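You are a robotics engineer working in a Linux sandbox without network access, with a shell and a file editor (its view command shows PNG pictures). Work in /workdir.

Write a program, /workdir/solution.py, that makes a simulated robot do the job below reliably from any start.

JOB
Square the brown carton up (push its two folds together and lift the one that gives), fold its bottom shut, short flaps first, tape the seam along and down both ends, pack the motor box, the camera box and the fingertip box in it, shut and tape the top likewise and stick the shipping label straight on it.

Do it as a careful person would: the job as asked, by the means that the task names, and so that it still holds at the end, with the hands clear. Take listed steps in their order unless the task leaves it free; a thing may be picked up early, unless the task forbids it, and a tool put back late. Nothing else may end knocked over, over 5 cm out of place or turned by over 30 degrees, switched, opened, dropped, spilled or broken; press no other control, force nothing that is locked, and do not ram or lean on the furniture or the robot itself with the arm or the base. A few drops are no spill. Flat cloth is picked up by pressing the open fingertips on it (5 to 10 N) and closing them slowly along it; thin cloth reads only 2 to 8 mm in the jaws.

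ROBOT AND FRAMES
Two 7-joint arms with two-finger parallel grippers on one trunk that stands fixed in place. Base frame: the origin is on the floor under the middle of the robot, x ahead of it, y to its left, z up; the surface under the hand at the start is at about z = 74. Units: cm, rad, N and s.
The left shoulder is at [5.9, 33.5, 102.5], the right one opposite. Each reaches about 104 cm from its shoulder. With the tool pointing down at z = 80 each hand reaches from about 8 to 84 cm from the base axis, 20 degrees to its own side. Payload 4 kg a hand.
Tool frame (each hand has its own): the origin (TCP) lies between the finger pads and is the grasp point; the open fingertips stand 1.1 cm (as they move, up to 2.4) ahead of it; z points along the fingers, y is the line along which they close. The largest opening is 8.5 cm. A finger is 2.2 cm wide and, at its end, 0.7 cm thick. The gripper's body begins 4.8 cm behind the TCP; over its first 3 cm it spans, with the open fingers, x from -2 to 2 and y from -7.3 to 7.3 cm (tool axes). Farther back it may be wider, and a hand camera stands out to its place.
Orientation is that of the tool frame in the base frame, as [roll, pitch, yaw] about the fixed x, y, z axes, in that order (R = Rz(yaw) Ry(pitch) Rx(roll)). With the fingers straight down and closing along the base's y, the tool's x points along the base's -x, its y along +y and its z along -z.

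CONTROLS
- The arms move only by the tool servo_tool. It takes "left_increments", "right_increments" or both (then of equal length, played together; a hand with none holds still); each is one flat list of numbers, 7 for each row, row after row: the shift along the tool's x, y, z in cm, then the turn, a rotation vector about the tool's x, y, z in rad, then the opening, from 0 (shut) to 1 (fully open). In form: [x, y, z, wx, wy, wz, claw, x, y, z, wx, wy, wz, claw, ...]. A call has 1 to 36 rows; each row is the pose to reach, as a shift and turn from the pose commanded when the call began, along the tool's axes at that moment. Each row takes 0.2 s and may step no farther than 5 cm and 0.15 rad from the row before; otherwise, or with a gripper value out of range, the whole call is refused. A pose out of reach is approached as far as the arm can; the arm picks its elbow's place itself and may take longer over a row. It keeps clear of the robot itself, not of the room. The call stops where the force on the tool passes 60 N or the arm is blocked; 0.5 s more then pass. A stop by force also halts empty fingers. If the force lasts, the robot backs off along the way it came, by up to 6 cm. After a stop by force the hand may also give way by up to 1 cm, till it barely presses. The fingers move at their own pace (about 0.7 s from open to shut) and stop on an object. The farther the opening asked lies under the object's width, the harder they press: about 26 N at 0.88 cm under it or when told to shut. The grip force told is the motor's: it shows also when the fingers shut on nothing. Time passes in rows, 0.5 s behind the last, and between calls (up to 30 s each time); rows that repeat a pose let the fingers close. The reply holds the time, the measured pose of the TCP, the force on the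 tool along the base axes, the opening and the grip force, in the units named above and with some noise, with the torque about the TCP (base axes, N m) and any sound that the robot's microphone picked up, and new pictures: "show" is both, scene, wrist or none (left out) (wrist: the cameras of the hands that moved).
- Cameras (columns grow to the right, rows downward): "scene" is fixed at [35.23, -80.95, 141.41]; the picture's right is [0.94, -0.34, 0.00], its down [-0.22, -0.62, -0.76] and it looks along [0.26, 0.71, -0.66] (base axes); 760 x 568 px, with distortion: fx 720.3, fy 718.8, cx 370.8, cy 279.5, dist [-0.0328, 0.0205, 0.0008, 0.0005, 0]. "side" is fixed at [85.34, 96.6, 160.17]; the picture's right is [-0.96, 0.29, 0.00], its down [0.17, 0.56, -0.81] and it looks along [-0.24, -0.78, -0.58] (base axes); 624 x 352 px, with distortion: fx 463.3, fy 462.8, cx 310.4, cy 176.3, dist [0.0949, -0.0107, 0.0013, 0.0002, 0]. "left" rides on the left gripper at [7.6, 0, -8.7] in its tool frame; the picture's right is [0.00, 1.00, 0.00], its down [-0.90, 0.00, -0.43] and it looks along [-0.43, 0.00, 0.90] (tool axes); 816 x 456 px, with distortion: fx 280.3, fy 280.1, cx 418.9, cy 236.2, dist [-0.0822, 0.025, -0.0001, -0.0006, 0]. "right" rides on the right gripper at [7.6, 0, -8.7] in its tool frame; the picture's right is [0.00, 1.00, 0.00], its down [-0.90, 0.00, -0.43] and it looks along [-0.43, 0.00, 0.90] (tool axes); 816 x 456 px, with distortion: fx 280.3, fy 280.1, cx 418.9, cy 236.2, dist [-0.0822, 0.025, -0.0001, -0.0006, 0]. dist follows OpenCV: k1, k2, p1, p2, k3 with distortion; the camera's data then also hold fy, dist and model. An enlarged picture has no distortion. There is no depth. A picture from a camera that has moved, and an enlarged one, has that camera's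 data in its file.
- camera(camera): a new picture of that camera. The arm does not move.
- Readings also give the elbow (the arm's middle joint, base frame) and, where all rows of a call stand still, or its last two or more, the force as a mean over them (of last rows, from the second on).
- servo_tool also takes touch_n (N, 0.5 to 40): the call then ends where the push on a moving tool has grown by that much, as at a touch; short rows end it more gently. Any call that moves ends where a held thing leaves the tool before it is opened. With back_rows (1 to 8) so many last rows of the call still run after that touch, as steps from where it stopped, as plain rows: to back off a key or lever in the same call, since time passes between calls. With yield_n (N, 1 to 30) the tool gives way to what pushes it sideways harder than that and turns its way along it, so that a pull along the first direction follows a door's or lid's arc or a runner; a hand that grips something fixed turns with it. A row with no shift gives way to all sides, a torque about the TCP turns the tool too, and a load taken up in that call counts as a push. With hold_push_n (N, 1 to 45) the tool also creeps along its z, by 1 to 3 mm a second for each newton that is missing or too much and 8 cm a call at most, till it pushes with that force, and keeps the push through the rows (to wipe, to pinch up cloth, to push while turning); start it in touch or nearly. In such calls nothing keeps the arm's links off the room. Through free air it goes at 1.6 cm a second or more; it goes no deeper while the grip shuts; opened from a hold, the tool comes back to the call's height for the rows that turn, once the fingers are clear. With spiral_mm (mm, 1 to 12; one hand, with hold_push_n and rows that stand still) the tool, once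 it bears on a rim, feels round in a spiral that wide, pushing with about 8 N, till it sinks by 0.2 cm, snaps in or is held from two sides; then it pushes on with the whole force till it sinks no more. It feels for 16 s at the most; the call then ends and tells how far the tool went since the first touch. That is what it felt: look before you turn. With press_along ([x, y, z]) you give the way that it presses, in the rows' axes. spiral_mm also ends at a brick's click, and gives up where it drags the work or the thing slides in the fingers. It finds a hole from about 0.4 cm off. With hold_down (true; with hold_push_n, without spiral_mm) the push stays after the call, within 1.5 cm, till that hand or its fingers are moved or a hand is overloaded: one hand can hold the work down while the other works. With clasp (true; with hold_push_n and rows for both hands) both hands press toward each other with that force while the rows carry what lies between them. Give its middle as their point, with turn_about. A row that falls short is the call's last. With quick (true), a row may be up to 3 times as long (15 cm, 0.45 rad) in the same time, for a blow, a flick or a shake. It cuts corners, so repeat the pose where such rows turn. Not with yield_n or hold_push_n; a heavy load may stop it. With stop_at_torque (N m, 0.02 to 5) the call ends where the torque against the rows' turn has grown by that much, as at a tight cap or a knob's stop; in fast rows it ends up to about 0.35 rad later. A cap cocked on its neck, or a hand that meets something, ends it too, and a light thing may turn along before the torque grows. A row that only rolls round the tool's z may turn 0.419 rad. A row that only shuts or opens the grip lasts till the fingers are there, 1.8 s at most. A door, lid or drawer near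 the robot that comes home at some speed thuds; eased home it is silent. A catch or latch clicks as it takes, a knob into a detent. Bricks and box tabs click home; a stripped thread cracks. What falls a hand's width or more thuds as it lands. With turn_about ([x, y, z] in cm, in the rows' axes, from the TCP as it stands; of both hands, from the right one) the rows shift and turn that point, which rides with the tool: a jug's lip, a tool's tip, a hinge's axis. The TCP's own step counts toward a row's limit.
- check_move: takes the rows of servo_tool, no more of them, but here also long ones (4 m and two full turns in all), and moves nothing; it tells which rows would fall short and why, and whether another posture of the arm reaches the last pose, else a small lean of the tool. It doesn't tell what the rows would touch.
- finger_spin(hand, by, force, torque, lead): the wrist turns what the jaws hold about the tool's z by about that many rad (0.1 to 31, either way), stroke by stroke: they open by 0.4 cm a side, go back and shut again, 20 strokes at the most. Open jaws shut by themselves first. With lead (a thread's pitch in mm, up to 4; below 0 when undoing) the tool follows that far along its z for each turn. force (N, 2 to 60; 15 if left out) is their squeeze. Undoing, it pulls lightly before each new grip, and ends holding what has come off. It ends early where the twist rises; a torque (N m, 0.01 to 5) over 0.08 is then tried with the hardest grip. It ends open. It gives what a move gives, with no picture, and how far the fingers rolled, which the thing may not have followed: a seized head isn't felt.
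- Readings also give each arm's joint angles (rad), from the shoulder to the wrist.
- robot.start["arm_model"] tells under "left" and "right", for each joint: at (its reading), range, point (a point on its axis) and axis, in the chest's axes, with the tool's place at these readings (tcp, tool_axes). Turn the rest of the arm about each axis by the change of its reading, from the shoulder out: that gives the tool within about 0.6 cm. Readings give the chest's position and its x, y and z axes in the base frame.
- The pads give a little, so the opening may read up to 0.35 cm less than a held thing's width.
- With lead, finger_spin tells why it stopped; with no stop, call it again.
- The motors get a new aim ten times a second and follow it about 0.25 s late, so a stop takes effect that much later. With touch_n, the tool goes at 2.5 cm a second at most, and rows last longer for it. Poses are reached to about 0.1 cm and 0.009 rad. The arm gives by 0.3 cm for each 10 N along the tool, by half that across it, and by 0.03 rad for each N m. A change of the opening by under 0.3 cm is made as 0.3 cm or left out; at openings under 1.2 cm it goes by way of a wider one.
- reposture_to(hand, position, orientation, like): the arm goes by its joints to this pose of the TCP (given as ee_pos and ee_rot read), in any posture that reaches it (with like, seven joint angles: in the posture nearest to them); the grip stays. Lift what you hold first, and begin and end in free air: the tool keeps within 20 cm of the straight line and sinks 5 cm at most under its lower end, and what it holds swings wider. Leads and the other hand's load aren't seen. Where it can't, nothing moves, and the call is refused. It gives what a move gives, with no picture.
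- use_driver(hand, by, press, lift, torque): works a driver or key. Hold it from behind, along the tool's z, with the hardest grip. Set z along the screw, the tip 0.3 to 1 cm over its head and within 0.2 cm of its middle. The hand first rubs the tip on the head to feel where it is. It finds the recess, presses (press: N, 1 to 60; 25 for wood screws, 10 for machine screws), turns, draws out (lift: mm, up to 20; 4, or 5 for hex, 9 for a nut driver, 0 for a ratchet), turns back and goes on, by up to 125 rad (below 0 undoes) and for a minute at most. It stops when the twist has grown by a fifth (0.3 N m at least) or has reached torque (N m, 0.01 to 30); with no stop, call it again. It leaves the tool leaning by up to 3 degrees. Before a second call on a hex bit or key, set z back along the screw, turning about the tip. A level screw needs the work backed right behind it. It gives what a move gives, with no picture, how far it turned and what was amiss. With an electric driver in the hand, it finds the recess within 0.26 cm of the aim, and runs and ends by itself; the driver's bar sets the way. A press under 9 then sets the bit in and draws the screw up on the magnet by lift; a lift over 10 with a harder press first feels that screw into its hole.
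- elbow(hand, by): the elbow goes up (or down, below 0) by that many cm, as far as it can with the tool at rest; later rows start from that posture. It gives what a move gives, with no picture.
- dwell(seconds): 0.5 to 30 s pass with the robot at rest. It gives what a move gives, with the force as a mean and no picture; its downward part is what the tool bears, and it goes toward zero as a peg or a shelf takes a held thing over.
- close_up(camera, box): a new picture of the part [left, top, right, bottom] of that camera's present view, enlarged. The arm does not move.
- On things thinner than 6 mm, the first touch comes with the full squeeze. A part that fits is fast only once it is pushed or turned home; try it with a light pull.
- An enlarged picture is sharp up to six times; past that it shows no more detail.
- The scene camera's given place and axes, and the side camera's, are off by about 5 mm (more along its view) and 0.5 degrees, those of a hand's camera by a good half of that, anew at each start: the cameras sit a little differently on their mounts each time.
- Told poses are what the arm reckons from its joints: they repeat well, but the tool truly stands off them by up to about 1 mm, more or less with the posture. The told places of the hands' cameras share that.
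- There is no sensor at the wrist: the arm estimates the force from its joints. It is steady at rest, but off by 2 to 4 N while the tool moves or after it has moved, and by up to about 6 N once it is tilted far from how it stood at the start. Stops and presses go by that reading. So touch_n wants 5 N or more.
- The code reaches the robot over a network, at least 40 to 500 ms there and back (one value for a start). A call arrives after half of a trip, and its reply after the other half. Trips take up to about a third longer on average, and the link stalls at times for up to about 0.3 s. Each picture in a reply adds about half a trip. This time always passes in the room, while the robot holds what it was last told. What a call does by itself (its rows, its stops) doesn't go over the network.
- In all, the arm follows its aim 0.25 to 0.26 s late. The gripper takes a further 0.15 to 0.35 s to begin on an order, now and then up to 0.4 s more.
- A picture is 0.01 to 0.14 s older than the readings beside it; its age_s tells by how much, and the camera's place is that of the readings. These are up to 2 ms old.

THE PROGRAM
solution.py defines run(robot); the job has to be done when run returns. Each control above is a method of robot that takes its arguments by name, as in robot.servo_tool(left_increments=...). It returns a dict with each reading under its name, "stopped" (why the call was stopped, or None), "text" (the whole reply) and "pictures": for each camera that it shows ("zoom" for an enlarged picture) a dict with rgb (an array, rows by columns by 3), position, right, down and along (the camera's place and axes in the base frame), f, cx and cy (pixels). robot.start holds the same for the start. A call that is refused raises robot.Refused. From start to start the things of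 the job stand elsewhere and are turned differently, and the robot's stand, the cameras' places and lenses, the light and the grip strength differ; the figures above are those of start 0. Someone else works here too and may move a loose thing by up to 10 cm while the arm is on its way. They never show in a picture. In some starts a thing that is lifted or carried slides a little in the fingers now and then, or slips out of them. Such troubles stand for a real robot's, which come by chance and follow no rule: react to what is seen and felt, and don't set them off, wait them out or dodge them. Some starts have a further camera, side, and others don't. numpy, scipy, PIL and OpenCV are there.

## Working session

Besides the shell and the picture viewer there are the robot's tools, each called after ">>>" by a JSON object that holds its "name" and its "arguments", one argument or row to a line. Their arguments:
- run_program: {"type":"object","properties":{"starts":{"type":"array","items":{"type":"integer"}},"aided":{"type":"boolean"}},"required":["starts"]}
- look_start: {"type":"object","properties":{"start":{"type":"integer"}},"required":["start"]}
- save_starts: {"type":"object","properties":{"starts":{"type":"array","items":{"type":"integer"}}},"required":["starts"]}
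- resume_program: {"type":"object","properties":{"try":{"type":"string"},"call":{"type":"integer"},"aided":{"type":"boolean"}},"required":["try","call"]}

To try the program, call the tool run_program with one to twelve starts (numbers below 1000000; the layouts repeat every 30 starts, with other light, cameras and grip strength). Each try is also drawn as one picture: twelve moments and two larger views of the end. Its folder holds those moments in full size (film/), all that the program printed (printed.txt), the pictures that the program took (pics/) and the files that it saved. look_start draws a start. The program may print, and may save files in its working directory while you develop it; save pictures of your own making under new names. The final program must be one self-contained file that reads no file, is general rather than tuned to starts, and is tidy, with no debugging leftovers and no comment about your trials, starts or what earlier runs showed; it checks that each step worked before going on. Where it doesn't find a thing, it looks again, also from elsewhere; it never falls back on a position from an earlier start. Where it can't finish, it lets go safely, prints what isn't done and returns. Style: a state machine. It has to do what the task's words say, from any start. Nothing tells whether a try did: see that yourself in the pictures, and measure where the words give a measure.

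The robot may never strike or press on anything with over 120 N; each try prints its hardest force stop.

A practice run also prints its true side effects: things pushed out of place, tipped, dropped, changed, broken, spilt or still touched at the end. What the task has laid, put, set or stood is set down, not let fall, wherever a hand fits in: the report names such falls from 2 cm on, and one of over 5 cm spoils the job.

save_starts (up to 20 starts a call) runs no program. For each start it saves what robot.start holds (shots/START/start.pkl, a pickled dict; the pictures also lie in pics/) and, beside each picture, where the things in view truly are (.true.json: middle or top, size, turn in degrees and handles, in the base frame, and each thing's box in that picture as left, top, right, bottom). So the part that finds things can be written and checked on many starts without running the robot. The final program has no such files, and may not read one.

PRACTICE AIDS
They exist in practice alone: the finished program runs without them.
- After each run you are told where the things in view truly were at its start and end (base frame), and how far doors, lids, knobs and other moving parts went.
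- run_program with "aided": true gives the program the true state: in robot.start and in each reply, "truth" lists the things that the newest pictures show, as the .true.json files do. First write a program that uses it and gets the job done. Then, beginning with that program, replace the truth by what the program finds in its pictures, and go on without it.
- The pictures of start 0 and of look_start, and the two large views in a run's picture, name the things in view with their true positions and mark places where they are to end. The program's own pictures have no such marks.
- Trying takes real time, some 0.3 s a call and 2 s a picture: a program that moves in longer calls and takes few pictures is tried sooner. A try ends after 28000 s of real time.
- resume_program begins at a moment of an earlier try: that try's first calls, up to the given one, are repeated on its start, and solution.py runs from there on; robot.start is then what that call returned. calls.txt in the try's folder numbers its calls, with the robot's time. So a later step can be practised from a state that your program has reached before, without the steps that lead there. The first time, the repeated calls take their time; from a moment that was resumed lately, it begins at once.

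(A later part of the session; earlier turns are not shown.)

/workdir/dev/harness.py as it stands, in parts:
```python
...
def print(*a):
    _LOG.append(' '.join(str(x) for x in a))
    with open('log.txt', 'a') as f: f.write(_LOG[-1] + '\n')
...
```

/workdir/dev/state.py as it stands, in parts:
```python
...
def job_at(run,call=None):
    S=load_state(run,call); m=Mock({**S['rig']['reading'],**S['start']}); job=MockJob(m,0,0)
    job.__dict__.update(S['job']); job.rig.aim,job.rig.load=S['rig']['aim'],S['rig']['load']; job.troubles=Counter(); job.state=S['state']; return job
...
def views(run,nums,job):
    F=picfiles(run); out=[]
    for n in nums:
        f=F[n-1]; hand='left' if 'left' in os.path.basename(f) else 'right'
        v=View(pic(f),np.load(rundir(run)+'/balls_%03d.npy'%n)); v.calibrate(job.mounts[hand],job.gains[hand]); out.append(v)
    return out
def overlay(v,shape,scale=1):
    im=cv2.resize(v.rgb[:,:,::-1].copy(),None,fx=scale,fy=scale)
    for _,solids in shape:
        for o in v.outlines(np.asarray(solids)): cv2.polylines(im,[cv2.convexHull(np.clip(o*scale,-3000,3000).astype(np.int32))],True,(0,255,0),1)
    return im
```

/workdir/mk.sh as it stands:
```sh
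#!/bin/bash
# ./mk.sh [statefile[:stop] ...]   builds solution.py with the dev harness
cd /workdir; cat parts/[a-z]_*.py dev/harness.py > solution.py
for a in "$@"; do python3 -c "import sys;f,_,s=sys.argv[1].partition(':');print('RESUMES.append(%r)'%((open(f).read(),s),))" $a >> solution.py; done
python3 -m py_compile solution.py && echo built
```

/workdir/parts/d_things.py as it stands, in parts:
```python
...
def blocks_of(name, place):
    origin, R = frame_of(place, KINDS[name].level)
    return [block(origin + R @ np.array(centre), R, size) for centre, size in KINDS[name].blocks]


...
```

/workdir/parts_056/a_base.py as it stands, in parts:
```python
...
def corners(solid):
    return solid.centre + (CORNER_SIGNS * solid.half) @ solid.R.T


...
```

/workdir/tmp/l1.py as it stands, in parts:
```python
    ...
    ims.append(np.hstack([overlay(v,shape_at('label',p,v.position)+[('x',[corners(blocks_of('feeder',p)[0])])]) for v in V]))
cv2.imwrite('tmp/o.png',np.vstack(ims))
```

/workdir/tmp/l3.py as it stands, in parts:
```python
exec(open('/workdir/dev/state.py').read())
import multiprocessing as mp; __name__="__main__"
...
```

```bash
cd /workdir; cat > tmp/l4.py <<'E'
exec(open('/workdir/dev/state.py').read())
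job=job_at('056_start90',429); print(job.places['pen pot'], job.gun_home)
N=[97,98,99,100,103,109]
V=views('056_start90',N,job); ims=[]
for n,v in zip(N,V):
    im=overlay(v,[('x',[corners(b) for b in blocks_of('pen pot',job.places['pen pot'])])]); cv2.putText(im,str(n),(10,30),0,1,(0,0,255),2); ims.append(im)
cv2.imwrite('tmp/o.png',np.vstack([np.hstack(ims[i:i+2]) for i in (0,2,4)]))
E
python tmp/l4.py; awk '/== tape  call 354/{f=1} f' runs/056_start90/log.txt | cut -c1-200 | head -40
```

```text
Place(x=np.float64(57.5), y=np.float64(-71.5), yaw=0.0, up=0.0, pitch=0.0, roll=0.0) Place(x=np.float64(55.95), y=np.float64(-54.5), yaw=np.float64(10.0), up=0.0, pitch=0.0, roll=0.0)
== tape  call 354  t 902  cpu 87
  #355 pic89 right
  > measure_grip True Grip(-6.5 1.0 67.0 0.0 -1.0)
== return_gun  call 355  t 902  cpu 87
  #356 pic90 right
  > measure_grip True Grip(-6.4 1.1 66.6 0.0 -1.0)
  > plan right #0 cost 3.3
   REFUSED reposture_to it found no way there; nothing moved right [-1.67, 1.04, -0.87, 2.22, 1.19, -0.45, 0.19]
  #357 906s return_gun:6 repo r[50.6, -52.9, 87.1] F[-0.0, -3.0, -1.0] w2.31 
  #358 909s return_gun:6 repo r[49.9, -57.3, 88.8] F[3.0, -2.0, 0.0] w2.31 
  #359 910s return_gun:6 S r[49.9, -57.4, 89.0] F[2.0, -2.0, -0.0] w2.31 
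  #360 pic91 right
  > measure_grip True Grip(-6.5 1.1 66.2 0.0 -1.0)
  #361 912s return_gun:10 S r[49.9, -57.4, 83.0] F[1.0, -3.0, -1.0] w2.31 
  #362 915s return_gun:11 S r[49.9, -57.4, 78.3] F[2.0, -3.0, 0.0] w2.31 STOP stopped in row 12 (right hand): the force on the tool changed by as much as was asked; the commanded pose now lies on the 
  #363 917s return_gun:15 S r[49.9, -57.4, 78.3] F[2.0, -2.0, 3.0] w6.01 
  #364 919s return_gun:20 S r[49.8, -57.4, 94.4] F[1.0, -2.0, 4.0] w6.01 
== fetch_gun  call 364  t 919  cpu 89
  #365 925s look_for:3 repo r[45.2, -58.4, 96.4] F[1.0, -2.0, 2.0] w6.01 
  #366 pic92 right
  > agreement 0.96 Place(56.0 -54.7 9.2)
  > see gun True Place(56.0 -54.7 9.2) true None
  > gun_grip_at Grip(-5.8 0.5 45.0 0.0 -1.0)
  > plan right #0 cost 0.7
  #367 929s fetch_gun:17 repo r[50.5, -57.4, 89.4] F[1.0, -4.0, 4.0] w6.01 
  #368 930s fetch_gun:17 S r[50.5, -57.4, 89.4] F[1.0, -3.0, 3.0] w6.01 
  #369 931s fetch_gun:18 S r[50.6, -57.2, 82.4] F[1.0, -1.0, 2.0] w6.01 
  #370 pic93 right
  > agreement 0.95 Place(56.0 -54.8 9.2)
  > see gun True Place(56.0 -54.8 9.2) true None
  #371 935s fetch_gun:21 S r[50.7, -57.3, 77.4] F[-1.0, -0.0, 2.0] w6.01 
  #372 937s fetch_gun:22 S r[50.7, -57.3, 77.4] F[-1.0, 0.0, 2.0] w2.20 
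  #373 939s fetch_gun:26 S r[50.6, -57.4, 88.4] F[1.0, -2.0, -1.0] w2.20 
== tape  call 373  t 939  cpu 91
  #374 pic94 right
  > measure_grip True Grip(-5.8 0.7 44.2 0.0 -1.0)
  > plan left #5 cost 2.0
  #375 948s tape:8 repo l[46.1, -10.4, 97.8] F[0.0, 2.0, 0.0] w0.00 
  > plan right #0 cost 3.1
  #376 951s tape:8 repo r[51.5, -55.8, 90.1] F[0.0, -3.0, -2.0] w2.20 
```

View /workdir/tmp/o.png

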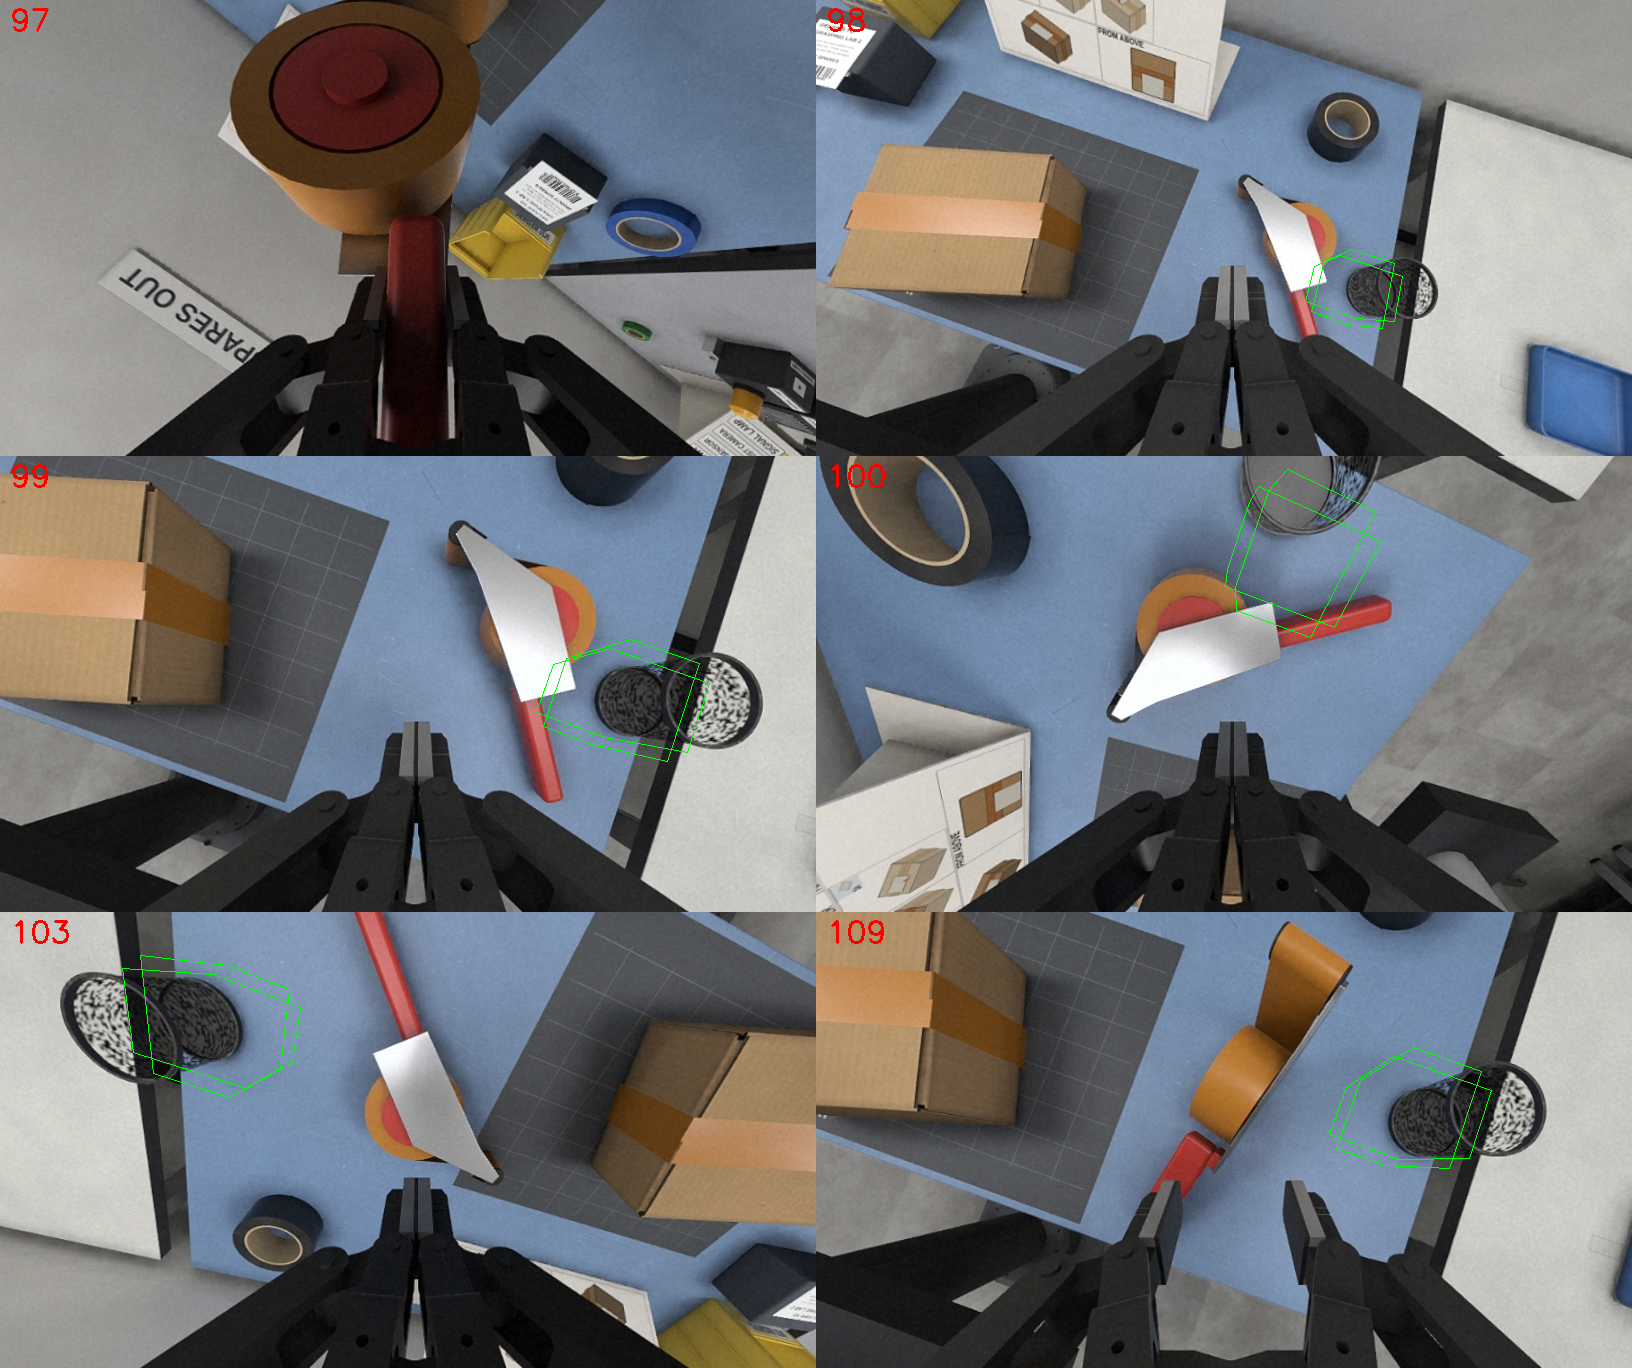

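```bash
cd /workdir; ./mk.sh runs/056_start94/state_451_take_label.txt runs/056_start91/state_455_take_label.txt; grep -B22 -A12 "camera box is not in the jaws" runs/056_start118/log.txt | cut -c1-170; echo ------; grep -B16 -A22 "has no way to do it" runs/056_start119/log.txt | cut -c1-170; echo -----; grep -B12 -A8 "^turn: " runs/056_start108/log.txt | cut -c1-170
```

```text
built
  > lies_inside motor box True Place(50.5 -13.5 20.0 0.8 0.0 0.0) true None
== pack  call 246  t 579  cpu 77
  #247 583s watch:3 repo l[40.1, -5.0, 107.8] F[-1.0, 1.0, -2.0] w5.44 
  #248 pic59 left
  #249 pic60 right
  > agreement 0.95 Carton(48.2 -17.8 17.4 -90.0 92.1 -1.5 3.0 0.5 2.5 1.0)
  > watch Carton(48.2 -17.8 17.4 -90.0 92.1 -1.5 3.0 0.5 2.5 1.0) true ('?', '', '')
  #250 586s look_for:3 repo l[38.9, 26.8, 98.4] F[0.0, -1.0, -1.0] w5.44 
  #251 pic61 left
  > agreement 0.93 Place(39.4 26.5 67.0)
  > see camera box True Place(39.4 26.5 67.0) true None
  > plan left #12 cost 0.8
  #252 599s pick:2 repo l[39.4, 26.5, 91.2] F[-1.0, -0.0, 0.0] w5.44 
  #253 601s pick:2 S l[39.4, 26.5, 91.2] F[0.0, 0.0, -1.0] w6.85 
  #254 602s pick:3 S l[39.3, 26.5, 84.2] F[1.0, 0.0, -0.0] w6.85 
  #255 pic62 left
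  > agreement 0.97 Place(39.3 26.4 67.0)
  > see camera box True Place(39.3 26.4 67.0) true None
  #256 603s pick:6 S l[39.2, 26.4, 81.2] F[-0.0, -0.0, -1.0] w6.85 
  #257 605s pick:7 S l[39.2, 26.4, 77.2] F[1.0, -0.0, 0.0] w6.85 
  #258 607s pick:9 S l[39.2, 26.4, 77.2] F[1.0, -0.0, 0.0] w0.00 
  #259 609s pick:10 S l[39.2, 26.4, 77.2] F[1.0, -0.0, 0.0] w6.85 
pack: the camera box is not in the jaws
  #260 611s back_off:10 S l[39.4, 26.8, 95.2] F[-1.0, 0.0, -3.0] w6.85 
  #261 613s back_off:10 S r[49.3, -43.5, 110.3] F[-0.0, -1.0, -1.0] w4.24 
== pack  call 261  t 613  cpu 79
  #262 616s watch:3 repo l[32.9, -4.3, 104.4] F[1.0, 1.0, -2.0] w6.85 
  #263 618s watch:3 repo r[49.2, -41.9, 100.9] F[2.0, -3.0, 2.0] w4.28 
  #264 pic63 left
  #265 pic64 right
  > agreement 0.95 Carton(48.2 -17.8 17.2 -90.0 92.1 -2.2 4.1 0.5 2.8 1.0)
  > watch Carton(48.2 -17.8 17.2 -90.0 92.1 -2.2 4.1 0.5 2.8 1.0) true ('?', '', '')
  #266 629s look_for:3 repo l[35.6, 33.8, 96.8] F[1.0, -1.0, 0.0] w6.85 
  #267 pic65 left
  > agreement 0.98 Place(32.0 28.6 72.6)
------
  #462 1129s fetch_gun:17 repo r[48.7, -50.4, 89.4] F[0.0, 1.0, -2.0] w0.00 
  #463 1131s fetch_gun:17 repo r[45.5, -62.3, 89.4] F[2.0, 2.0, -0.0] w0.00 
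  #464 1132s fetch_gun:17 S r[45.5, -62.4, 89.4] F[1.0, 2.0, -1.0] w6.00 
  #465 1134s fetch_gun:18 S r[45.6, -62.2, 82.3] F[2.0, 2.0, -1.0] w6.00 
  #466 pic119 right
  > agreement 0.96 Place(51.0 -59.7 8.9)
  > see gun True Place(51.0 -59.7 8.9) true None
  #467 1137s fetch_gun:21 S r[45.7, -62.3, 77.4] F[0.0, 2.0, 0.0] w6.00 
  #468 1140s fetch_gun:22 S r[45.7, -62.3, 77.4] F[1.0, 1.0, 0.0] w2.20 
  #469 1141s fetch_gun:26 S r[45.6, -62.3, 88.4] F[2.0, 2.0, -5.0] w2.60 
== tape  call 469  t 1141  cpu 123
  #470 pic120 right
  > measure_grip True Grip(-7.8 0.7 85.0 0.0 -1.0)
== return_gun  call 470  t 1141  cpu 124
  #471 pic121 right
  > measure_grip True Grip(-8.3 0.7 88.5 0.0 -1.0)
return_gun: the right arm has no way to do it
  #472 1143s back_off:10 S l[31.9, -3.5, 110.6] F[0.0, -1.0, -2.0] w0.00 
  #473 1145s back_off:10 S r[44.2, -62.6, 96.5] F[0.0, 2.0, -3.0] w0.00 STOP stopped in row 5 (right hand): the held thing left the tool; the commanded pose is now the me
  #474 1148s back_off:10 S r[44.1, -62.5, 105.9] F[1.0, 2.0, -2.0] w0.00 
== return_gun  call 474  t 1148  cpu 124
  #475 pic122 right
The gun has slipped from the jaws.
  > measure_grip False Grip(-8.3 0.7 88.5 0.0 -1.0)
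== fetch_gun  call 475  t 1148  cpu 124
  #476 1151s look_for:3 repo r[41.1, -64.3, 96.4] F[1.0, 2.0, -1.0] w0.00 
  #477 pic123 right
  > see_fallen gun False Place(51.9 -60.4 8.9) true None
  #478 1155s look_for:3 repo r[45.0, -67.0, 110.0] F[1.0, 1.0, -2.0] w0.00 
  #479 pic124 right
  > see_fallen gun True Place(24.2 -64.3 180.0 -0.2 -3.0 180.0) true None
  #480 1159s look_for:9 repo r[25.7, -68.4, 96.9] F[2.0, 0.0, -1.0] w0.00 
  #481 pic125 right
  #482 1164s look_for:9 repo r[20.0, -65.4, 96.9] F[1.0, 2.0, -2.0] w0.00 
  #483 pic126 right
  > see_fallen gun True Place(42.2 -64.0 3.3) true None
  > gun_grip_at Grip(-5.8 0.5 45.0 0.0 -1.0)
  > plan right #0 cost 0.7
  #484 1170s fetch_gun:17 repo r[14.5, -87.4, 94.3] F[-1.0, 2.0, -0.0] w0.00 
-----
  > agreement 0.96 Place(46.0 -49.5 9.6)
  > see gun True Place(46.0 -49.5 9.6) true None
== turn  call 55  t 171  cpu 19
  > station Carton(48.0 -18.0 18.0 90.0 92.8 0.0 0.0 0.0 0.0 0.0)
  > plan left #24 cost 1.8
  #56 180s carry:2 repo l[57.4, 23.3, 97.7] F[0.0, 1.0, -1.0] w0.00 
  #57 184s carry:2 repo l[41.3, 6.5, 96.5] F[0.0, -0.0, -0.0] w0.00 
  > plan right #4 cost 2.3
  #58 188s carry:2 repo r[45.8, -83.4, 108.1] F[3.0, 3.0, -5.0] w0.00 
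   REFUSED reposture_to it found no way there; nothing moved right [-1.38, 0.92, -1.18, 1.89, -0.26, -1.24, 1.18]
  #59 191s carry:2 repo r[50.7, -87.9, 113.7] F[2.0, 1.0, -7.0] w0.00 
   REFUSED reposture_to it found no way there; nothing moved right [-1.38, 0.92, -1.18, 1.89, -0.26, -1.24, 1.18]
turn: it found no way there; nothing moved
  #60 194s back_off:10 S l[40.9, 8.3, 109.9] F[-1.0, 1.0, -2.0] w0.00 
== turn  call 60  t 194  cpu 24
  #61 197s watch:3 repo l[41.8, 10.1, 108.6] F[-2.0, -1.0, -1.0] w0.00 
  #62 200s watch:3 repo r[53.8, -58.4, 104.9] F[2.0, 2.0, -2.0] w0.00 
  #63 204s watch:3 repo r[36.3, -24.9, 112.0] F[-1.0, -0.0, -1.0] w0.00 
  #64 pic19 left
  #65 pic20 right
  > agreement 0.99 Carton(40.7 -10.4 -1.9 0.0 92.8 0.0 0.0 0.0 0.0 0.0)
```

>>> {"name": "resume_program", "arguments": {
  "try": "056_start94",
  "call": 451
}}

```text
start 94: the program ran to its end; ended at 1132 s after 37 calls; force stops 0; side effects: none; picture: runs/057_start94/film.png
truly, at the start (base frame, cm): brown carton middle [45.9, -9.4, 74.2], turned -106.0 degrees; motor box middle [41.4, 39.0, 76.0], turned -169.0 degrees; brown carton inside top [41.6, -8.2, 83.4], turned -106.0 degrees; camera box middle [37.5, 28.1, 75.7], turned 19.0 degrees; fingertip box middle [34.8, 16.7, 75.5], turned -3.0 degrees; shipping label middle [47.4, 17.9, 81.5], turned -88.0 degrees; label feeder middle [50.0, 18.0, 77.7], turned -88.0 degrees; brown carton left top flap middle [55.3, -10.2, 74.9], turned to 0.0 degrees (shut 90.0, open 0.0); brown carton front top flap middle [55.2, -12.1, 74.2], turned to 0.0 degrees (shut 90.0, open 0.0); masking tape middle [53.5, 37.0, 75.2], turned -90.0 degrees; brown carton left wall middle [46.4, -7.6, 74.9], turned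 to 2.0 degrees (shut 90.0, open 0.0); brown carton back top flap middle [50.1, -29.6, 75.2], turned to 0.0 degrees (shut 90.0, open 0.0); brown carton back wall middle [40.8, -26.9, 75.2], turned to 178.0 degrees (shut 90.0, open 0.0); brown carton right top flap middle [49.2, -31.3, 74.5], turned to -0.0 degrees (shut 90.0, open 0.0); brown carton right wall middle [40.2, -28.7, 74.5], turned to 2.0 degrees (shut 90.0, open 0.0); brown carton left bottom flap middle [37.5, -5.0, 74.9], turned to 0.0 degrees (shut 90.0, open 0.0)
truly, at the end (base frame, cm): brown carton middle [57.8, -9.5, 79.2], turned -75.0 degrees; motor box middle [51.8, -7.8, 76.7], turned 15.0 degrees; brown carton inside top [48.9, -12.0, 74.8], turned -75.0 degrees; camera box middle [44.0, -9.9, 76.5], turned -165.0 degrees; fingertip box middle [48.1, -15.8, 76.2], turned 15.0 degrees; shipping label middle [52.6, -11.0, 84.5], turned -164.0 degrees; red tape gun middle [45.9, -49.6, 76.9], turned 9.0 degrees; masking tape middle [53.5, 37.0, 75.2], turned -90.0 degrees; brown carton right top flap middle [50.6, -18.6, 83.9], turned to 90.0 degrees (shut 90.0, open 0.0); pen pot middle [47.5, -67.0, 78.9], turned -90.0 degrees; brown carton right wall middle [51.9, -23.0, 79.2], turned to 88.7 degrees (shut 90.0, open 0.0); brown carton back top flap middle [44.5, -13.6, 84.3], turned to 90.2 degrees (shut 90.0, open 0.0); label feeder middle [50.0, 18.0, 77.7], turned -88.0 degrees
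truly, parts that move: brown carton left top flap turns from 90 (shut) to 0 (open) degrees: 0 at the start, 0 to 112.6 on the way, 90 at the end; brown carton front top flap turns from 90 (shut) to 0 (open) degrees: 0 at the start, 0 to 90.3 on the way, 90.2 at the end; brown carton left wall turns from 90 (shut) to 0 (open) degrees: 2 at the start, 2 to 135 on the way, 88.7 at the end; brown carton back top flap turns from 90 (shut) to 0 (open) degrees: 0 at the start, 0 to 90.4 on the way, 90.2 at the end; brown carton back wall turns from 90 (shut) to 0 (open) degrees: 178 at the start, 45 to 178 on the way, 91.3 at the end; brown carton right top flap turns from 90 (shut) to 0 (open) degrees: -0 at the start, -0 to 112.6 on the way, 90 at the end; brown carton right wall turns from 90 (shut) to 0 (open) degrees: 2 at the start, 2 to 135 on the way, 88.7 at the end; brown carton left bottom flap turns from 90 (shut) to 0 (open) degrees: 0 at the start, 0 to 160 on the way, 89.7 at the end
The carton is packed, taped and labelled.
```

>>> {"name": "resume_program", "arguments": {
  "try": "056_start91",
  "call": 455
}}

```text
start 91: the program ran to its end; ended at 1145 s after 37 calls; force stops 0; side effects: none; picture: runs/058_start91/film.png
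truly, at the start (base frame, cm): brown carton middle [38.8, -23.9, 74.2], turned -76.0 degrees; motor box middle [30.2, 0.0, 76.0], turned -42.0 degrees; brown carton inside top [34.5, -25.0, 83.4], turned -76.0 degrees; camera box middle [30.6, 15.7, 75.7], turned 136.0 degrees; fingertip box middle [39.3, 7.1, 75.5], turned 89.0 degrees; shipping label middle [51.6, 5.5, 81.5], turned -98.0 degrees; label feeder middle [54.1, 5.2, 77.7], turned -98.0 degrees; masking tape middle [48.5, 22.0, 75.2], turned -90.0 degrees; brown carton back wall middle [43.3, -41.5, 75.2], turned to 178.0 degrees (shut 90.0, open 0.0); brown carton back top flap middle [52.7, -39.1, 75.2], turned to 0.0 degrees (shut 90.0, open 0.0); brown carton left wall middle [38.3, -22.0, 74.9], turned to 2.0 degrees (shut 90.0, open 0.0); brown carton left top flap middle [47.3, -19.7, 74.9], turned to 0.0 degrees (shut 90.0, open 0.0); brown carton front top flap middle [48.2, -21.5, 74.2], turned to 0.0 degrees (shut 90.0, open 0.0); leaflet middle [69.9, -33.0, 87.3], turned -90.0 degrees; brown carton right wall middle [43.8, -43.4, 74.5], turned to 2.0 degrees (shut 90.0, open 0.0); brown carton back bottom flap middle [34.0, -43.9, 75.2], turned to 0.0 degrees (shut 90.0, open 0.0)
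truly, at the end (base frame, cm): brown carton middle [53.5, -15.7, 79.2], turned -75.0 degrees; motor box middle [47.4, -14.4, 76.7], turned 15.0 degrees; brown carton inside top [44.5, -18.1, 74.8], turned -75.0 degrees; camera box middle [39.6, -16.4, 76.5], turned 15.0 degrees; fingertip box middle [43.7, -22.1, 76.2], turned 12.0 degrees; shipping label middle [47.8, -17.3, 84.5], turned -162.0 degrees; brown carton right top flap middle [46.1, -24.8, 83.9], turned to 90.0 degrees (shut 90.0, open 0.0); brown carton right wall middle [47.4, -29.2, 79.2], turned to 88.0 degrees (shut 90.0, open 0.0); brown carton back top flap middle [40.1, -19.9, 84.3], turned to 90.1 degrees (shut 90.0, open 0.0); red tape gun middle [40.9, -64.7, 76.9], turned 9.0 degrees; brown carton front top flap middle [49.0, -16.9, 84.3], turned to 90.2 degrees (shut 90.0, open 0.0); brown carton back wall middle [35.7, -21.0, 79.2], turned to 92.0 degrees (shut 90.0, open 0.0); leaflet middle [69.9, -33.0, 87.3], turned -90.0 degrees; brown carton left top flap middle [43.1, -12.0, 83.9], turned to 90.0 degrees (shut 90.0, open 0.0); masking tape middle [48.5, 22.0, 75.2], turned -90.0 degrees
truly, parts that move: brown carton back wall turns from 90 (shut) to 0 (open) degrees: 178 at the start, 45 to 178 on the way, 92 at the end; brown carton back top flap turns from 90 (shut) to 0 (open) degrees: 0 at the start, -0.4 to 90.3 on the way, 90.1 at the end; brown carton left wall turns from 90 (shut) to 0 (open) degrees: 2 at the start, 2 to 135 on the way, 88 at the end; brown carton left top flap turns from 90 (shut) to 0 (open) degrees: 0 at the start, 0 to 112.3 on the way, 90 at the end; brown carton front top flap turns from 90 (shut) to 0 (open) degrees: 0 at the start, 0 to 90.3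 on the way, 90.2 at the end; brown carton right wall turns from 90 (shut) to 0 (open) degrees: 2 at the start, 2 to 135 on the way, 88 at the end; brown carton back bottom flap turns from 90 (shut) to 0 (open) degrees: 0 at the start, 0 to 90.4 on the way, 90 at the end; brown carton left bottom flap turns from 90 (shut) to 0 (open) degrees: 0 at the start, 0 to 159.5 on the way, 89.7 at the end
The carton is packed, taped and labelled.
```

```bash
cd /workdir; sed -n 95,410p parts/b_arm.py
```

```text
        def both_ways(M):
            angles = np.stack([np.arctan2(M[..., 1, 2], M[..., 0, 2]), np.arccos(np.clip(M[..., 2, 2], -1, 1)),
                               np.arctan2(M[..., 2, 1], -M[..., 2, 0])], -1)
            return angles, wrap(angles * [1, -1, 1] + [np.pi, 0, np.pi], 2 * np.pi)

        wrists = both_ways(np.swapaxes(link(rise - bend), -1, -2) @ (R @ self.upright.T)[:, None])
        return np.concatenate([np.concatenate([shoulder, bend + 0 * out[..., :1], wrist], -1)
                               for shoulder in both_ways(link(rise)) for wrist in wrists], 1) * self.signs

    def follow(self, p, R, chosen, present):
        """The different ways to follow the chosen ones of some paths: each way's path number and its postures."""
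        q = self.guesses(p[chosen, 0], R[chosen, 0])
        index, q = np.repeat(chosen, q.shape[1]), q.reshape(-1, 7)
        index, q = np.r_[index, chosen], np.vstack([q, self.solve(p[chosen, 0], R[chosen, 0], np.tile(present, (len(chosen), 1)), 12)[0]])
        usual = ((q >= self.low) & (q <= self.high)).all(1) & (np.abs(q[:, 0]) < np.where(q[:, 1] > 0, 2.1, 1.1)) & (q[:, 1] > -0.8)
        index, q = index[usual], q[usual]
        q, arrived = self.solve(p[index, 0], R[index, 0], q, 4)
        index, postures = index[arrived], q[arrived][:, None]
        for step in range(1, p.shape[1]):
            if len(index):
                q, arrived = self.solve(p[index, step], R[index, step], postures[:, -1], 4)
                index, postures = index[arrived], np.concatenate([postures, q[:, None]], 1)[arrived]
        return index, postures

    def balls(self, q, opening, load=NO_LOAD):
        """The balls of the hand, its load, the forearm and the upper arm."""
        tcp, tool, points, _ = self.forward(q.reshape(-1, 7))
        shares = np.linspace(0.2, 1, 5)[:, None]
        wrist, elbow, shoulder = (points[:, joint, None] for joint in (5, 3, 1))
        links = np.concatenate([wrist + (elbow - wrist) * shares, elbow + (shoulder - elbow) * shares], 1)
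        balls = np.concatenate([hand_balls(tcp, tool, np.broadcast_to(opening, q.shape[:-1]).ravel(), load),
                                np.concatenate([links, np.full(links.shape[:2] + (1,), 5.4)], 2)], 1)
        return balls.reshape(q.shape[:-1] + balls.shape[1:])

    def strain(self, q):
        """The cost of postures near a joint limit, with a straight wrist, or with the elbow low."""
        margin = np.minimum(q - self.low, self.high - q).min(-1)
        return (np.maximum(0.35 - margin, 0) * 8 + np.maximum(0.1 - margin, 0) * 40
                + np.maximum(0.3 - np.abs(q[..., 5]), 0) * 4 + np.maximum(q[..., 1] - 1.5, 0) * 3)


class Rig:
    """Moves the two arms: plans postures for paths, travels between them and plays the paths."""

    def __init__(self, robot):
        self.robot, self.reading, self.sounds = robot, robot.start, []
        chest = np.array(self.reading["chest position"], float), np.array(self.reading["chest axes"], float)
        self.arms = {hand: Arm(robot.start["arm_model"][hand], *chest) for hand in HANDS}
        self.aim = {hand: self.pose(hand) for hand in HANDS}
        self.load, self.random = dict.fromkeys(HANDS, NO_LOAD), np.random.default_rng(0)

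    def note(self, reply):
        if "left_ee_pos" in reply:
            self.reading = reply
        self.sounds += [line for line in reply.get("text", "").split("\n") if line.startswith("heard")]
        return reply

    def width(self, hand):
        return self.reading[hand + "_gripper_width"]

    def force(self, hand):
        return np.array(self.reading[hand + "_force"], float)

    def posture(self, hand):
        return np.array(self.reading[hand + "_joint angles"], float)

    def pose(self, hand):
        return Pose(np.array(self.reading[hand + "_ee_pos"], float), Rotation.from_euler("xyz", self.reading[hand + "_ee_rot"]).as_matrix(),
                    float(np.clip(self.width(hand) / STROKE, 0, 1)))

    def balls(self, hand, load=NO_LOAD):
        return self.arms[hand].balls(self.posture(hand), self.pose(hand).opening, load)

    def resync(self, hand):
        self.aim[hand] = opened(self.pose(hand), self.aim[hand].opening)

    def move(self, paths, cm=4.0, rad=0.14, rest=0, **options):
        """Plays paths of equally many poses, {hand: poses}, together. Returns why it ended early, or None."""
        rows = {hand: [self.aim[hand]] for hand in paths}
        for poses in zip(*paths.values()):
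            count = max(steps_between(rows[hand][-1], pose, cm, rad) for hand, pose in zip(paths, poses))
            for hand, pose in zip(paths, poses):
                rows[hand] += between(rows[hand][-1], pose, count)
        rows = {hand: poses[1:] + poses[-1:] * rest for hand, poses in rows.items()}
        for first in range(0, len(next(iter(rows.values()))), 36):
            part = {hand: poses[first:first + 36] for hand, poses in rows.items()}
            increments = {hand + "_increments": self.increments(self.aim[hand], poses) for hand, poses in part.items()}
            stopped = self.note(self.robot.servo_tool(**increments, **options))["stopped"]
            for hand, poses in part.items():
                self.aim[hand], pose = poses[-1], self.pose(hand)
                give = 0.6 + 0.1 * np.linalg.norm(self.force(hand))
                if not stopped and steps_between(pose, poses[-1], give, 0.06 + give / 15) > 1:
                    stopped = f"the {hand} hand fell short"
            if stopped:
                for hand in HANDS:
                    self.resync(hand)
                return stopped
        return None

    @staticmethod
    def increments(start, poses):
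        return [float(value) for pose in poses for value in (
            *(pose.p - start.p) @ start.R, *turn_between(start.R, pose.R) @ start.R, np.clip(pose.opening, 0, 1))]

    def play(self, paths, **options):
        """Like move, for paths that must be played to their end."""
        stopped = self.move(paths, **options)
        if stopped:
            raise Trouble(stopped)

    def release(self, paths, **options):
        """Like play, for hands that let go of something, which is reported as a stop."""
        for _ in range(2):
            stopped = self.move(paths, **options)
            if not stopped or "left the tool" not in stopped:
                break
        if stopped:
            raise Trouble(stopped)

    def wait(self, seconds):
        self.note(self.robot.dwell(seconds=seconds))

    def grip(self, hand, opening):
        self.move({hand: [opened(self.aim[hand], opening)]}, rest=2)
        return self.width(hand)

    # Planning

    def room(self, hand, balls, blocks):
        """The gap between an arm and the blocks, the table, and the two columns."""
        gap = np.minimum(gap_to_blocks(balls, blocks), (balls[..., FINGERS:, 2] - balls[..., FINGERS:, 3]).min(-1) - TABLE + 0.8)
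        gap = np.minimum(gap, gap_to_balls(balls[..., FINGERS:, :], self.arms[OTHER[hand]].column) - 1.5)
        return np.minimum(gap, gap_to_balls(balls[..., FINGERS:-10, :], self.arms[hand].column) - 1.5)

    def rate(self, hand, options, blocks, load=NO_LOAD, beside=None, tried=24):
        """Plans for options (cost, path) with equally many poses: one for each posture that can follow, best first.

        beside holds balls that the other arm takes up meanwhile.
        """
        arm = self.arms[hand]
        dense = [path[:1] + [pose for a, b in zip(path, path[1:]) for pose in between(a, b, 3)] for _, path in options]
        p, R, opening = (np.array([[pose[field] for pose in path] for path in dense], float) for field in range(3))
        costs = np.array([cost for cost, _ in options], float)
        reach = np.linalg.norm(p - R[..., 2] * WRIST - arm.shoulder, axis=-1)
        rough = (costs + crowding(gap_to_blocks(hand_balls(p, R, opening), blocks).min(1), 3)
                 + np.maximum(reach.max(1) - 70, 0) + np.maximum(27 - reach.min(1), 0))
        if beside is not None:
            rough += crowding(gap_to_balls(hand_balls(p[:, -1], R[:, -1], opening[:, -1]), beside), 3)
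        index, postures = arm.follow(p, R, np.argsort(rough)[:tried], self.posture(hand))
        if not len(index):
            return []
        balls = arm.balls(postures, opening[index], load)
        gap = self.room(hand, balls, blocks).min(1)
        if beside is not None:
            gap = np.minimum(gap, np.min([gap_to_balls(balls[:, step], beside) for step in range(0, balls.shape[1], 3)], 0) - 0.3)
        travel = np.abs(postures[:, 0] - self.posture(hand)).sum(1) * (LOADED if len(self.load[hand]) else EMPTY)
        total = costs[index] + crowding(gap, 3) + arm.strain(postures).max(1) + travel
        return [Plan(total[k], index[k], options[index[k]][1], postures[k], balls[k]) for k in np.argsort(total) if gap[k] > 0]

    def plan(self, hand, options, blocks, **more):
        plans = self.rate(hand, options, blocks, **more)
        if not plans:
            raise Trouble(f"the {hand} arm has no way to do it")
        return plans[0]

    @staticmethod
    def pair(plans):
        """The best two plans, one for each hand, that keep the arms apart when they are played together."""
        least, best = np.inf, None
        for right in varied(plans["right"]):
            lefts = [left for left in plans["left"][:150] if left.cost + right.cost < least]
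            if lefts:
                gaps = gap_to_balls(np.array([left.balls[::-2] for left in lefts]), right.balls[::-2]).min(1)
                costs = [left.cost for left in lefts] + crowding(gaps - 1, 4) + np.where(gaps > 0.3, 0, np.inf)
                if costs.min() + right.cost < least:
                    least, best = costs.min() + right.cost, {"left": lefts[costs.argmin()]._replace(cost=costs.min()), "right": right}
        if best is None:
            raise Trouble("the two arms have no way to do it")
        return best

    def plan_both(self, options, blocks, **more):
        return self.pair({hand: self.rate(hand, options[hand], blocks, self.load[hand], **more) for hand in HANDS})

    # Travelling

    def route(self, hand, goal, blocks):
        """Postures that lead by straight joint motions to a goal posture, well clear of everything; or None.

        A load is taken the short and low way.
        """
        arm, start, load = self.arms[hand], self.posture(hand), self.load[hand]
        other, shares = self.balls(OTHER[hand], self.load[OTHER[hand]]), np.linspace(0, 1, 12)[:, None]

        def gaps(balls):
            return np.minimum(self.room(hand, balls, blocks), gap_to_balls(balls[..., FINGERS::2, :], other[FINGERS::2]) - 1.5)

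        def best_of(vias):
            count = len(vias)
            stops = np.concatenate([np.tile(start, (count, 1, 1)), np.clip(vias, arm.low + 0.1, arm.high - 0.1), np.tile(goal, (count, 1, 1))], 1)
            legs = np.diff(stops, axis=1)
            balls = arm.balls((stops[:, :3, None] + legs[:, :, None] * shares).reshape(count, -1, 7), self.pose(hand).opening, load)
            gap = gaps(balls)
            cost = np.abs(legs).max(2).sum(1) + 2 * np.maximum(4 - gap, 0).mean(1) + 1000 * (gap.min(1) < least)
            if len(load):
                track = balls[:, :, len(HAND_BALLS):len(HAND_BALLS) + len(load), :3].mean(2)
                cost += np.linalg.norm(np.diff(track, axis=1), axis=2).sum(1) / 12 + track[..., 2].max(1) / 8
            return stops[cost.argmin()] if cost.min() < 1000 else None

        least = min(2.0, gaps(arm.balls(np.array([start, goal]), self.pose(hand).opening, load)).min() - 0.3)
        thirds = np.linspace(start, goal, 4)
        if not len(load) and best_of(thirds[None, 1:3]) is not None:
            return [start, goal]
        tcp, tool, _, _ = arm.forward(thirds)
        arches = [arm.solve(p + Z * height, tool[rows], thirds[rows], 8)[0] for height in (0, 6, 12, 20)
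                  for p, rows in ((tcp[[0, 3]], [0, 3]), (np.linspace(tcp[0], tcp[3], 4)[1:3], [1, 2]))]
        for spread, count in ((0.1, 40), (0.3, 100), (0.6, 200), (0.4, 300), (0.8, 300), (1.1, 300)):
            vias = start + (goal - start) * np.sort(self.random.uniform(-0.1, 1.1, (count, 2, 1)), 1)
            vias += self.random.normal(size=(count, 1, 7)) * spread + self.random.normal(size=(count, 2, 7)) * spread / 3
            best = best_of(np.vstack([vias, arches]))
            if best is not None:
                for nudge in (0.25, 0.15, 0.1, 0.05) if len(load) else ():
                    best = best_of(np.vstack([best[None, 1:3], best[1:3] + self.random.normal(size=(80, 2, 7)) * nudge]))
                return list(best)
        return None

    def swing(self, hand, start, goal, depth=0):
        """One straight joint motion, in pieces where the tool would bow too far for a single call."""
        tcp, tool, _, _ = self.arms[hand].forward(np.linspace(start, goal, 9))
        bow = np.linalg.norm(tcp - np.linspace(tcp[0], tcp[-1], 9), axis=1).max()
        if depth >= 3 or (bow < 16 and tcp[:, 2].min() > min(tcp[0, 2], tcp[-1, 2]) - 3.5):
            try:
                stopped = self.note(self.robot.reposture_to(hand=hand, position=tcp[-1].tolist(), like=goal.tolist(),
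                                                            orientation=Rotation.from_matrix(tool[-1]).as_euler("xyz").tolist()))["stopped"]
                self.resync(hand)
                if stopped:
                    raise Trouble(stopped)
                return
            except self.robot.Refused as refusal:
                if depth >= 3:
                    raise Trouble(str(refusal))
        self.swing(hand, start, (start + goal) / 2, depth + 1)
        self.swing(hand, (start + goal) / 2, goal, depth + 1)

    def travel(self, hand, plan, blocks):
        """Brings a hand to the start of its plan; False if the way is barred."""
        stops = self.route(hand, plan.postures[0], blocks)
        for start, goal in zip(stops or [], (stops or [])[1:]):
            if np.abs(goal - start).max() > 0.02:
                self.swing(hand, start, goal)
        return stops is not None

    def park(self, hand, blocks):
        """Takes an arm out of the other's way, to its own side."""
        options = [(0, [Pose(np.array([x, SIDE[hand] * 46.0, 112]), aimed(-Z, yawed(turn) @ X), self.aim[hand].opening)])
                   for x in (36, 42) for turn in range(0, 360, 90)]
        if not self.travel(hand, self.plan(hand, options, blocks, load=self.load[hand]), blocks):
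            raise Trouble(f"the {hand} arm cannot get out of the way")

    def begin(self, plans, blocks, settle=True):
        """Brings the hands to the starts of their plans, {hand: plan}; an arm that is in the way yields."""
        def hindered(hand):
            needed = plans[hand].balls[:1] if len(plans) > 1 else plans[hand].balls
            return gap_to_balls(needed, self.balls(OTHER[hand], self.load[OTHER[hand]])).min() < 4

        waiting = sorted(plans, key=hindered)
        for hand in waiting:
            yields = hand == waiting[0]
            if yields and hindered(hand) or not self.travel(hand, plans[hand], blocks):
                if yields:
                    self.park(OTHER[hand], blocks)
                if not self.travel(hand, plans[hand], blocks):
                    raise Trouble(f"the {hand} arm finds no way there")
        if settle:
            self.play({hand: plan.path[:1] for hand, plan in plans.items()})


def varied(plans, each=4, most=12):
    """The best plans, with only a few postures for each option."""
    counts, kept = {}, []
    for plan in plans:
        counts[plan.index] = counts.get(plan.index, 0) + 1
        if counts[plan.index] <= each:
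            kept.append(plan)
    return kept[:most]


def onward(plan, laters):
    """The cost of a plan that takes a load up, together with the best of some plans that the load may be carried to."""
    return plan.cost + min((later.cost + LOADED * np.abs(later.postures[0] - plan.postures[-1]).sum() for later in laters), default=np.inf)


def cost_of(*planners):
    """The summed cost of the plans that some functions make, each as a dict; endless if one finds no way."""
    try:
        return sum(plan.cost for planner in planners for plan in planner().values())
    except Trouble:
        return np.inf


def best_place(places, rough, cost_at, tries, good):
    """The least cost of some places and its row. They are tried by their rough costs, till one is good enough."""
    rough, spurned, best = np.array(rough), np.zeros(len(places)), (np.inf, None)
    for tried in range(min(3 * tries, len(places))):
        row = (rough + spurned).argmin()
        if rough[row] + good / 2 > best[0] or (tried >= tries and best[0] < 2 * good):
            break
        cost = cost_at(places[row])
        best = min(best, (rough[row] + cost, row), key=lambda pair: pair[0])
        if cost < good:
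            break
        spurned += 2 * np.exp(-(((places - places[row]) / [4, 5, 8, 3][:places.shape[1]]) ** 2).sum(1))
        spurned[row] = np.inf
    return best
```

```bash
cd /workdir; sed -n 1,28p parts/e_paths.py; sed -n 172,191p parts/e_paths.py; sed -n 244,302p parts/e_paths.py; grep -h "measure_grip True" runs/056_*/log.txt | awk '{print $6}' | sort -n | awk '{printf "%d ", $1}'
```

```text
# ------------------------------------------------------------------------------------------------- paths

CAMERA = np.array([7.6, 0, -8.7])
Grip = namedtuple("Grip", "along high lean side camera", defaults=(0, -1))
GUN_GRIP = Grip(-5.8, 0.5, 45.0)
GUN_BALLS = np.array([(ROLL[0] + 2.7 * cos(a), ROLL[1] + 2.7 * sin(a), 0, 2.9) for a in range(0, 360, 60)]
                     + [(*ROLLER[:2], z, 1.4) for z in (-1.4, 1.4)] + [(11, -2.5, 0, 2.6)] + [(x, -1.75, 0, 1.6) for x in (-14, -11)])
# The roller's way, for a shut carton, stretch by stretch: along u, above the top, and the gun's slope.
TAPE_WAY = {"near": [(-18, -3, 84), (-14, -7.5, 86)], "start": [(-11.5, -7.5, 86)], "foot": [(-11.5, -4.5, 84)],
            "up": [(-11.5, -1, 82), (-11.5, 0, 80), (-11.1, 0.5, 78), (-10.2, 0.75, 75)],
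            "first third": [(-3, 0.7, 62)], "second third": [(3.5, 0.6, 52)], "last third": [(10, 0.5, 42)],
            "past": [(11.6, 0.8, 42), (12.6, 0.7, 42)], "over": [(12.7, -0.6, 42)], "in": [(11.6, -1.2, 42)], "down": [(11.6, -3.3, 42)],
            "cut": [(11.6, -5.4, 42), (11.6, -5.4, 52)], "away": [(14.5, -5.4, 50), (14, 6, 55)]}
# How the left hand holds the carton meanwhile: ahead of the gun, beside it, and behind it.
TAPE_HOLDS = {"ahead": dict(spots=[(7, 0)], turns=[0], leans=[35, 45, 55], cameras=[-1, 1], opening=1.0, depth=1.3),
              "beside": dict(spots=[(5, 7.2), (0, 7.2), (-4, 7.2)], turns=[15, 30, 50], leans=[50, 63], cameras=[-1], opening=0.0, depth=1.1),
              "behind": dict(spots=[(-7, 0), (-3, 0), (-5, 2.5), (-1, 3.5)], turns=[0, 20, 40], leans=[30, 18, 45], cameras=[-1, 1], opening=1.0, depth=1.4)}
# For each side that the gun may be held from: the rolls at which it is let go, so that it tips towards its proper side.
TIPPING = {0: (), 90: (40, 50), -90: (-30, -42), -180: (-90, -102)}
# Where each box may go: along u and along v.
SLOTS = {"motor box": [(3.3, 4.0)], "camera box": [(3.3, -4.3)], "fingertip box": [(-3.3, -2.0), (-3.3, 0.0), (-3.3, 2.0)]}
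CARTON_FLOOR = 0.8
# How the label may be held: the hand's turn against it, and the camera's side.
LABEL_HOLDS = list(product((0, 15, -15, 30, -30), (1, -1)))


    """The open right hand presses both short flaps down, on the far half of the opening."""
    down = tips_at(carton.at(v=4, up=SHORT_HINGE + 0.55), aimed(-Z, -carton.v), 1.0)
    return [above(down, 13), above(down, 4), down]


def hold_options(carton, spots, turns, leans, cameras, opening, depth):
    """The left fingertips press on the shut flaps; the hand leans to the left, and by `turn` to the far side."""
    options = []
    for (u, v), turn, lean, camera in product(spots, turns, leans, cameras):
        down = resting_on(carton.at(u, v, SHUT_TOP - depth), leaning(yawed(-turn) @ carton.u, lean, camera), opening)
        options.append((abs(lean - leans[0]) / 20 + abs(v - spots[0][1]) / 3, [above(down, 6 + 7 * opening), above(down, depth + 1.2), down]))
    return options


def hand_on_gun(grip):
    """The right hand's place and orientation in the gun's own axes; a grip's side is the gun's roll when the hand is above it."""
    R = rot(X, -grip.side)
    return HANDLE * Y + X * grip.along + R[:, 2] * grip.high, R @ leaning(-X, grip.lean, grip.camera)


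def slots_for(name, rest, carton, packed):
    """The places in the carton for a box that rests so: its own slots or, where a fallen box lies in them, those with most room."""
    length, width, height = size_of(name, rest)
    inside = [solid for other, place in packed.items() for solid in blocks_of(other, place)]
    cover = np.array(list(product(np.linspace(-0.5, 0.5, 7) * length, np.linspace(-0.5, 0.5, 7) * (width + 2), (0,)))) @ yawed(carton.yaw).T
    slots = [(owner, on_bench(carton.at(u, np.clip(v, length / 2 - 8, 8 - length / 2)), 2)) for owner in SLOTS for u, v in SLOTS[owner]]
    costs = [0.15 * (owner != name) + (gap_to_blocks(np.pad(middle + cover, ((0, 0), (0, 1)))[:, None], inside) < 0).mean() for owner, middle in slots]
    return [Place(*middle[:2], carton.yaw, CARTON_FLOOR + (height - BOXES[name][2]) / 2, rest.pitch, rest.roll)
            for (_, middle), cost in zip(slots, costs) if cost < min(costs) + 0.03]


def pull_options(point, shift):
    """A fingertip presses on a point and draws it along."""
    options = []
    for (way, lean), roll in product([(0, 0), *product((90, 135, 180, 225, 270), (25,))], range(0, 360, 45)):
        down = resting_on(point - Z * 0.35, leaning(yawed(way) @ X, lean) @ rot(Z, roll))
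        options.append((lean / 25, [above(down, 12), above(down, 1.5), down, shifted(down, shift), shifted(down, shift + Z * 12)]))
    return options


def box_load(size, lean, offset):
    length, width, height = size
    centres = [(x - offset, 0, 0.3 - height + min(width, height) / 2) for x in np.array([-1, 0, 1]) * (length / 2 - 1.5)]
    return np.c_[np.array(centres) @ leaning(X, lean), np.full(3, width / 2 + 0.5)]


def label_place(carton):
    """The middle of the label's place, on the far flap, and the way that the label points from the left hand."""
    return carton.at(v=3.6, up=SHUT_TOP + 0.05), -carton.u


def holding_label(edge, way, back, up, pitch, turn, camera, opening):
    """A hand whose flat jaws hold the label's near strip; the tips are `back` before and `up` above a point."""
    fingers = way * cos(pitch) - Z * sin(pitch)
    R = aimed(fingers, np.cross(Z, way) * camera) @ rot(Y, turn * camera)
    return Pose(edge - way * back + Z * up - R[:, 2] * finger_reach(0), R, opening)


def label_taking(place, turn, camera):
    origin, R = frame_of(place, FEEDER_TOP + 0.15)
    return [holding_label(origin - R[:, 0] * (LABEL_LENGTH / 2 - 1.5), R[:, 0], back, up, pitch, turn, camera, opening)
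            for back, up, pitch, opening in ((5, 9, 15, 0.3), (4, 1, 15, 0.3), (0, 0, 15, 0.3), (-0.3, 2, 25, 0), (1, 5, 25, 0), (6, 9, 25, 0), (7, 15, 25, 0))]


def label_laying(middle, way, turn, camera):
    return [holding_label(middle + way * LABEL_LENGTH / 2, way, back, up, pitch, turn, camera, opening)
            for back, up, pitch, opening in ((7.5, 14, 25, 0), (7.5, 6.7, 25, 0), (8.6, 4.5, 25, 0), (9.3, 2.8, 25, 0), (9.6, 1.8, 28, 0),
                                             (14, 2.2, 28, 0.25), (16, 12, 28, 0.25))]


def press_options(points, out):
    """A fingertip presses on some points in turn."""
    options = []
    for turn, lean, camera in product((0, 40, -40), (25, 12), (1, -1)):
        R = leaning(yawed(turn) @ out, lean, camera)
        downs = [resting_on(point - Z * 0.6, R) for point in points]
        path = [pose for down in downs for pose in (above(down, 1.8), down, above(down, 1.8))]
        options.append((abs(turn) / 80, [above(path[0], 9), *path, above(path[-1], 9)]))
    return options
1 1 41 41 41 42 42 42 42 42 42 42 42 43 43 43 43 43 43 43 43 43 43 43 44 44 44 44 44 44 44 44 44 44 44 44 44 44 44 44 44 44 44 44 44 44 44 44 44 44 44 44 44 44 44 44 44 44 44 44 44 44 44 45 45 45 45 45 45 45 45 45 45 45 45 45 45 45 45 45 45 45 45 45 45 45 45 46 46 46 46 46 46 46 47 48 48 48 48 49 49 49 50 50 50 66 66 67 79 79 80 85 88 
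```

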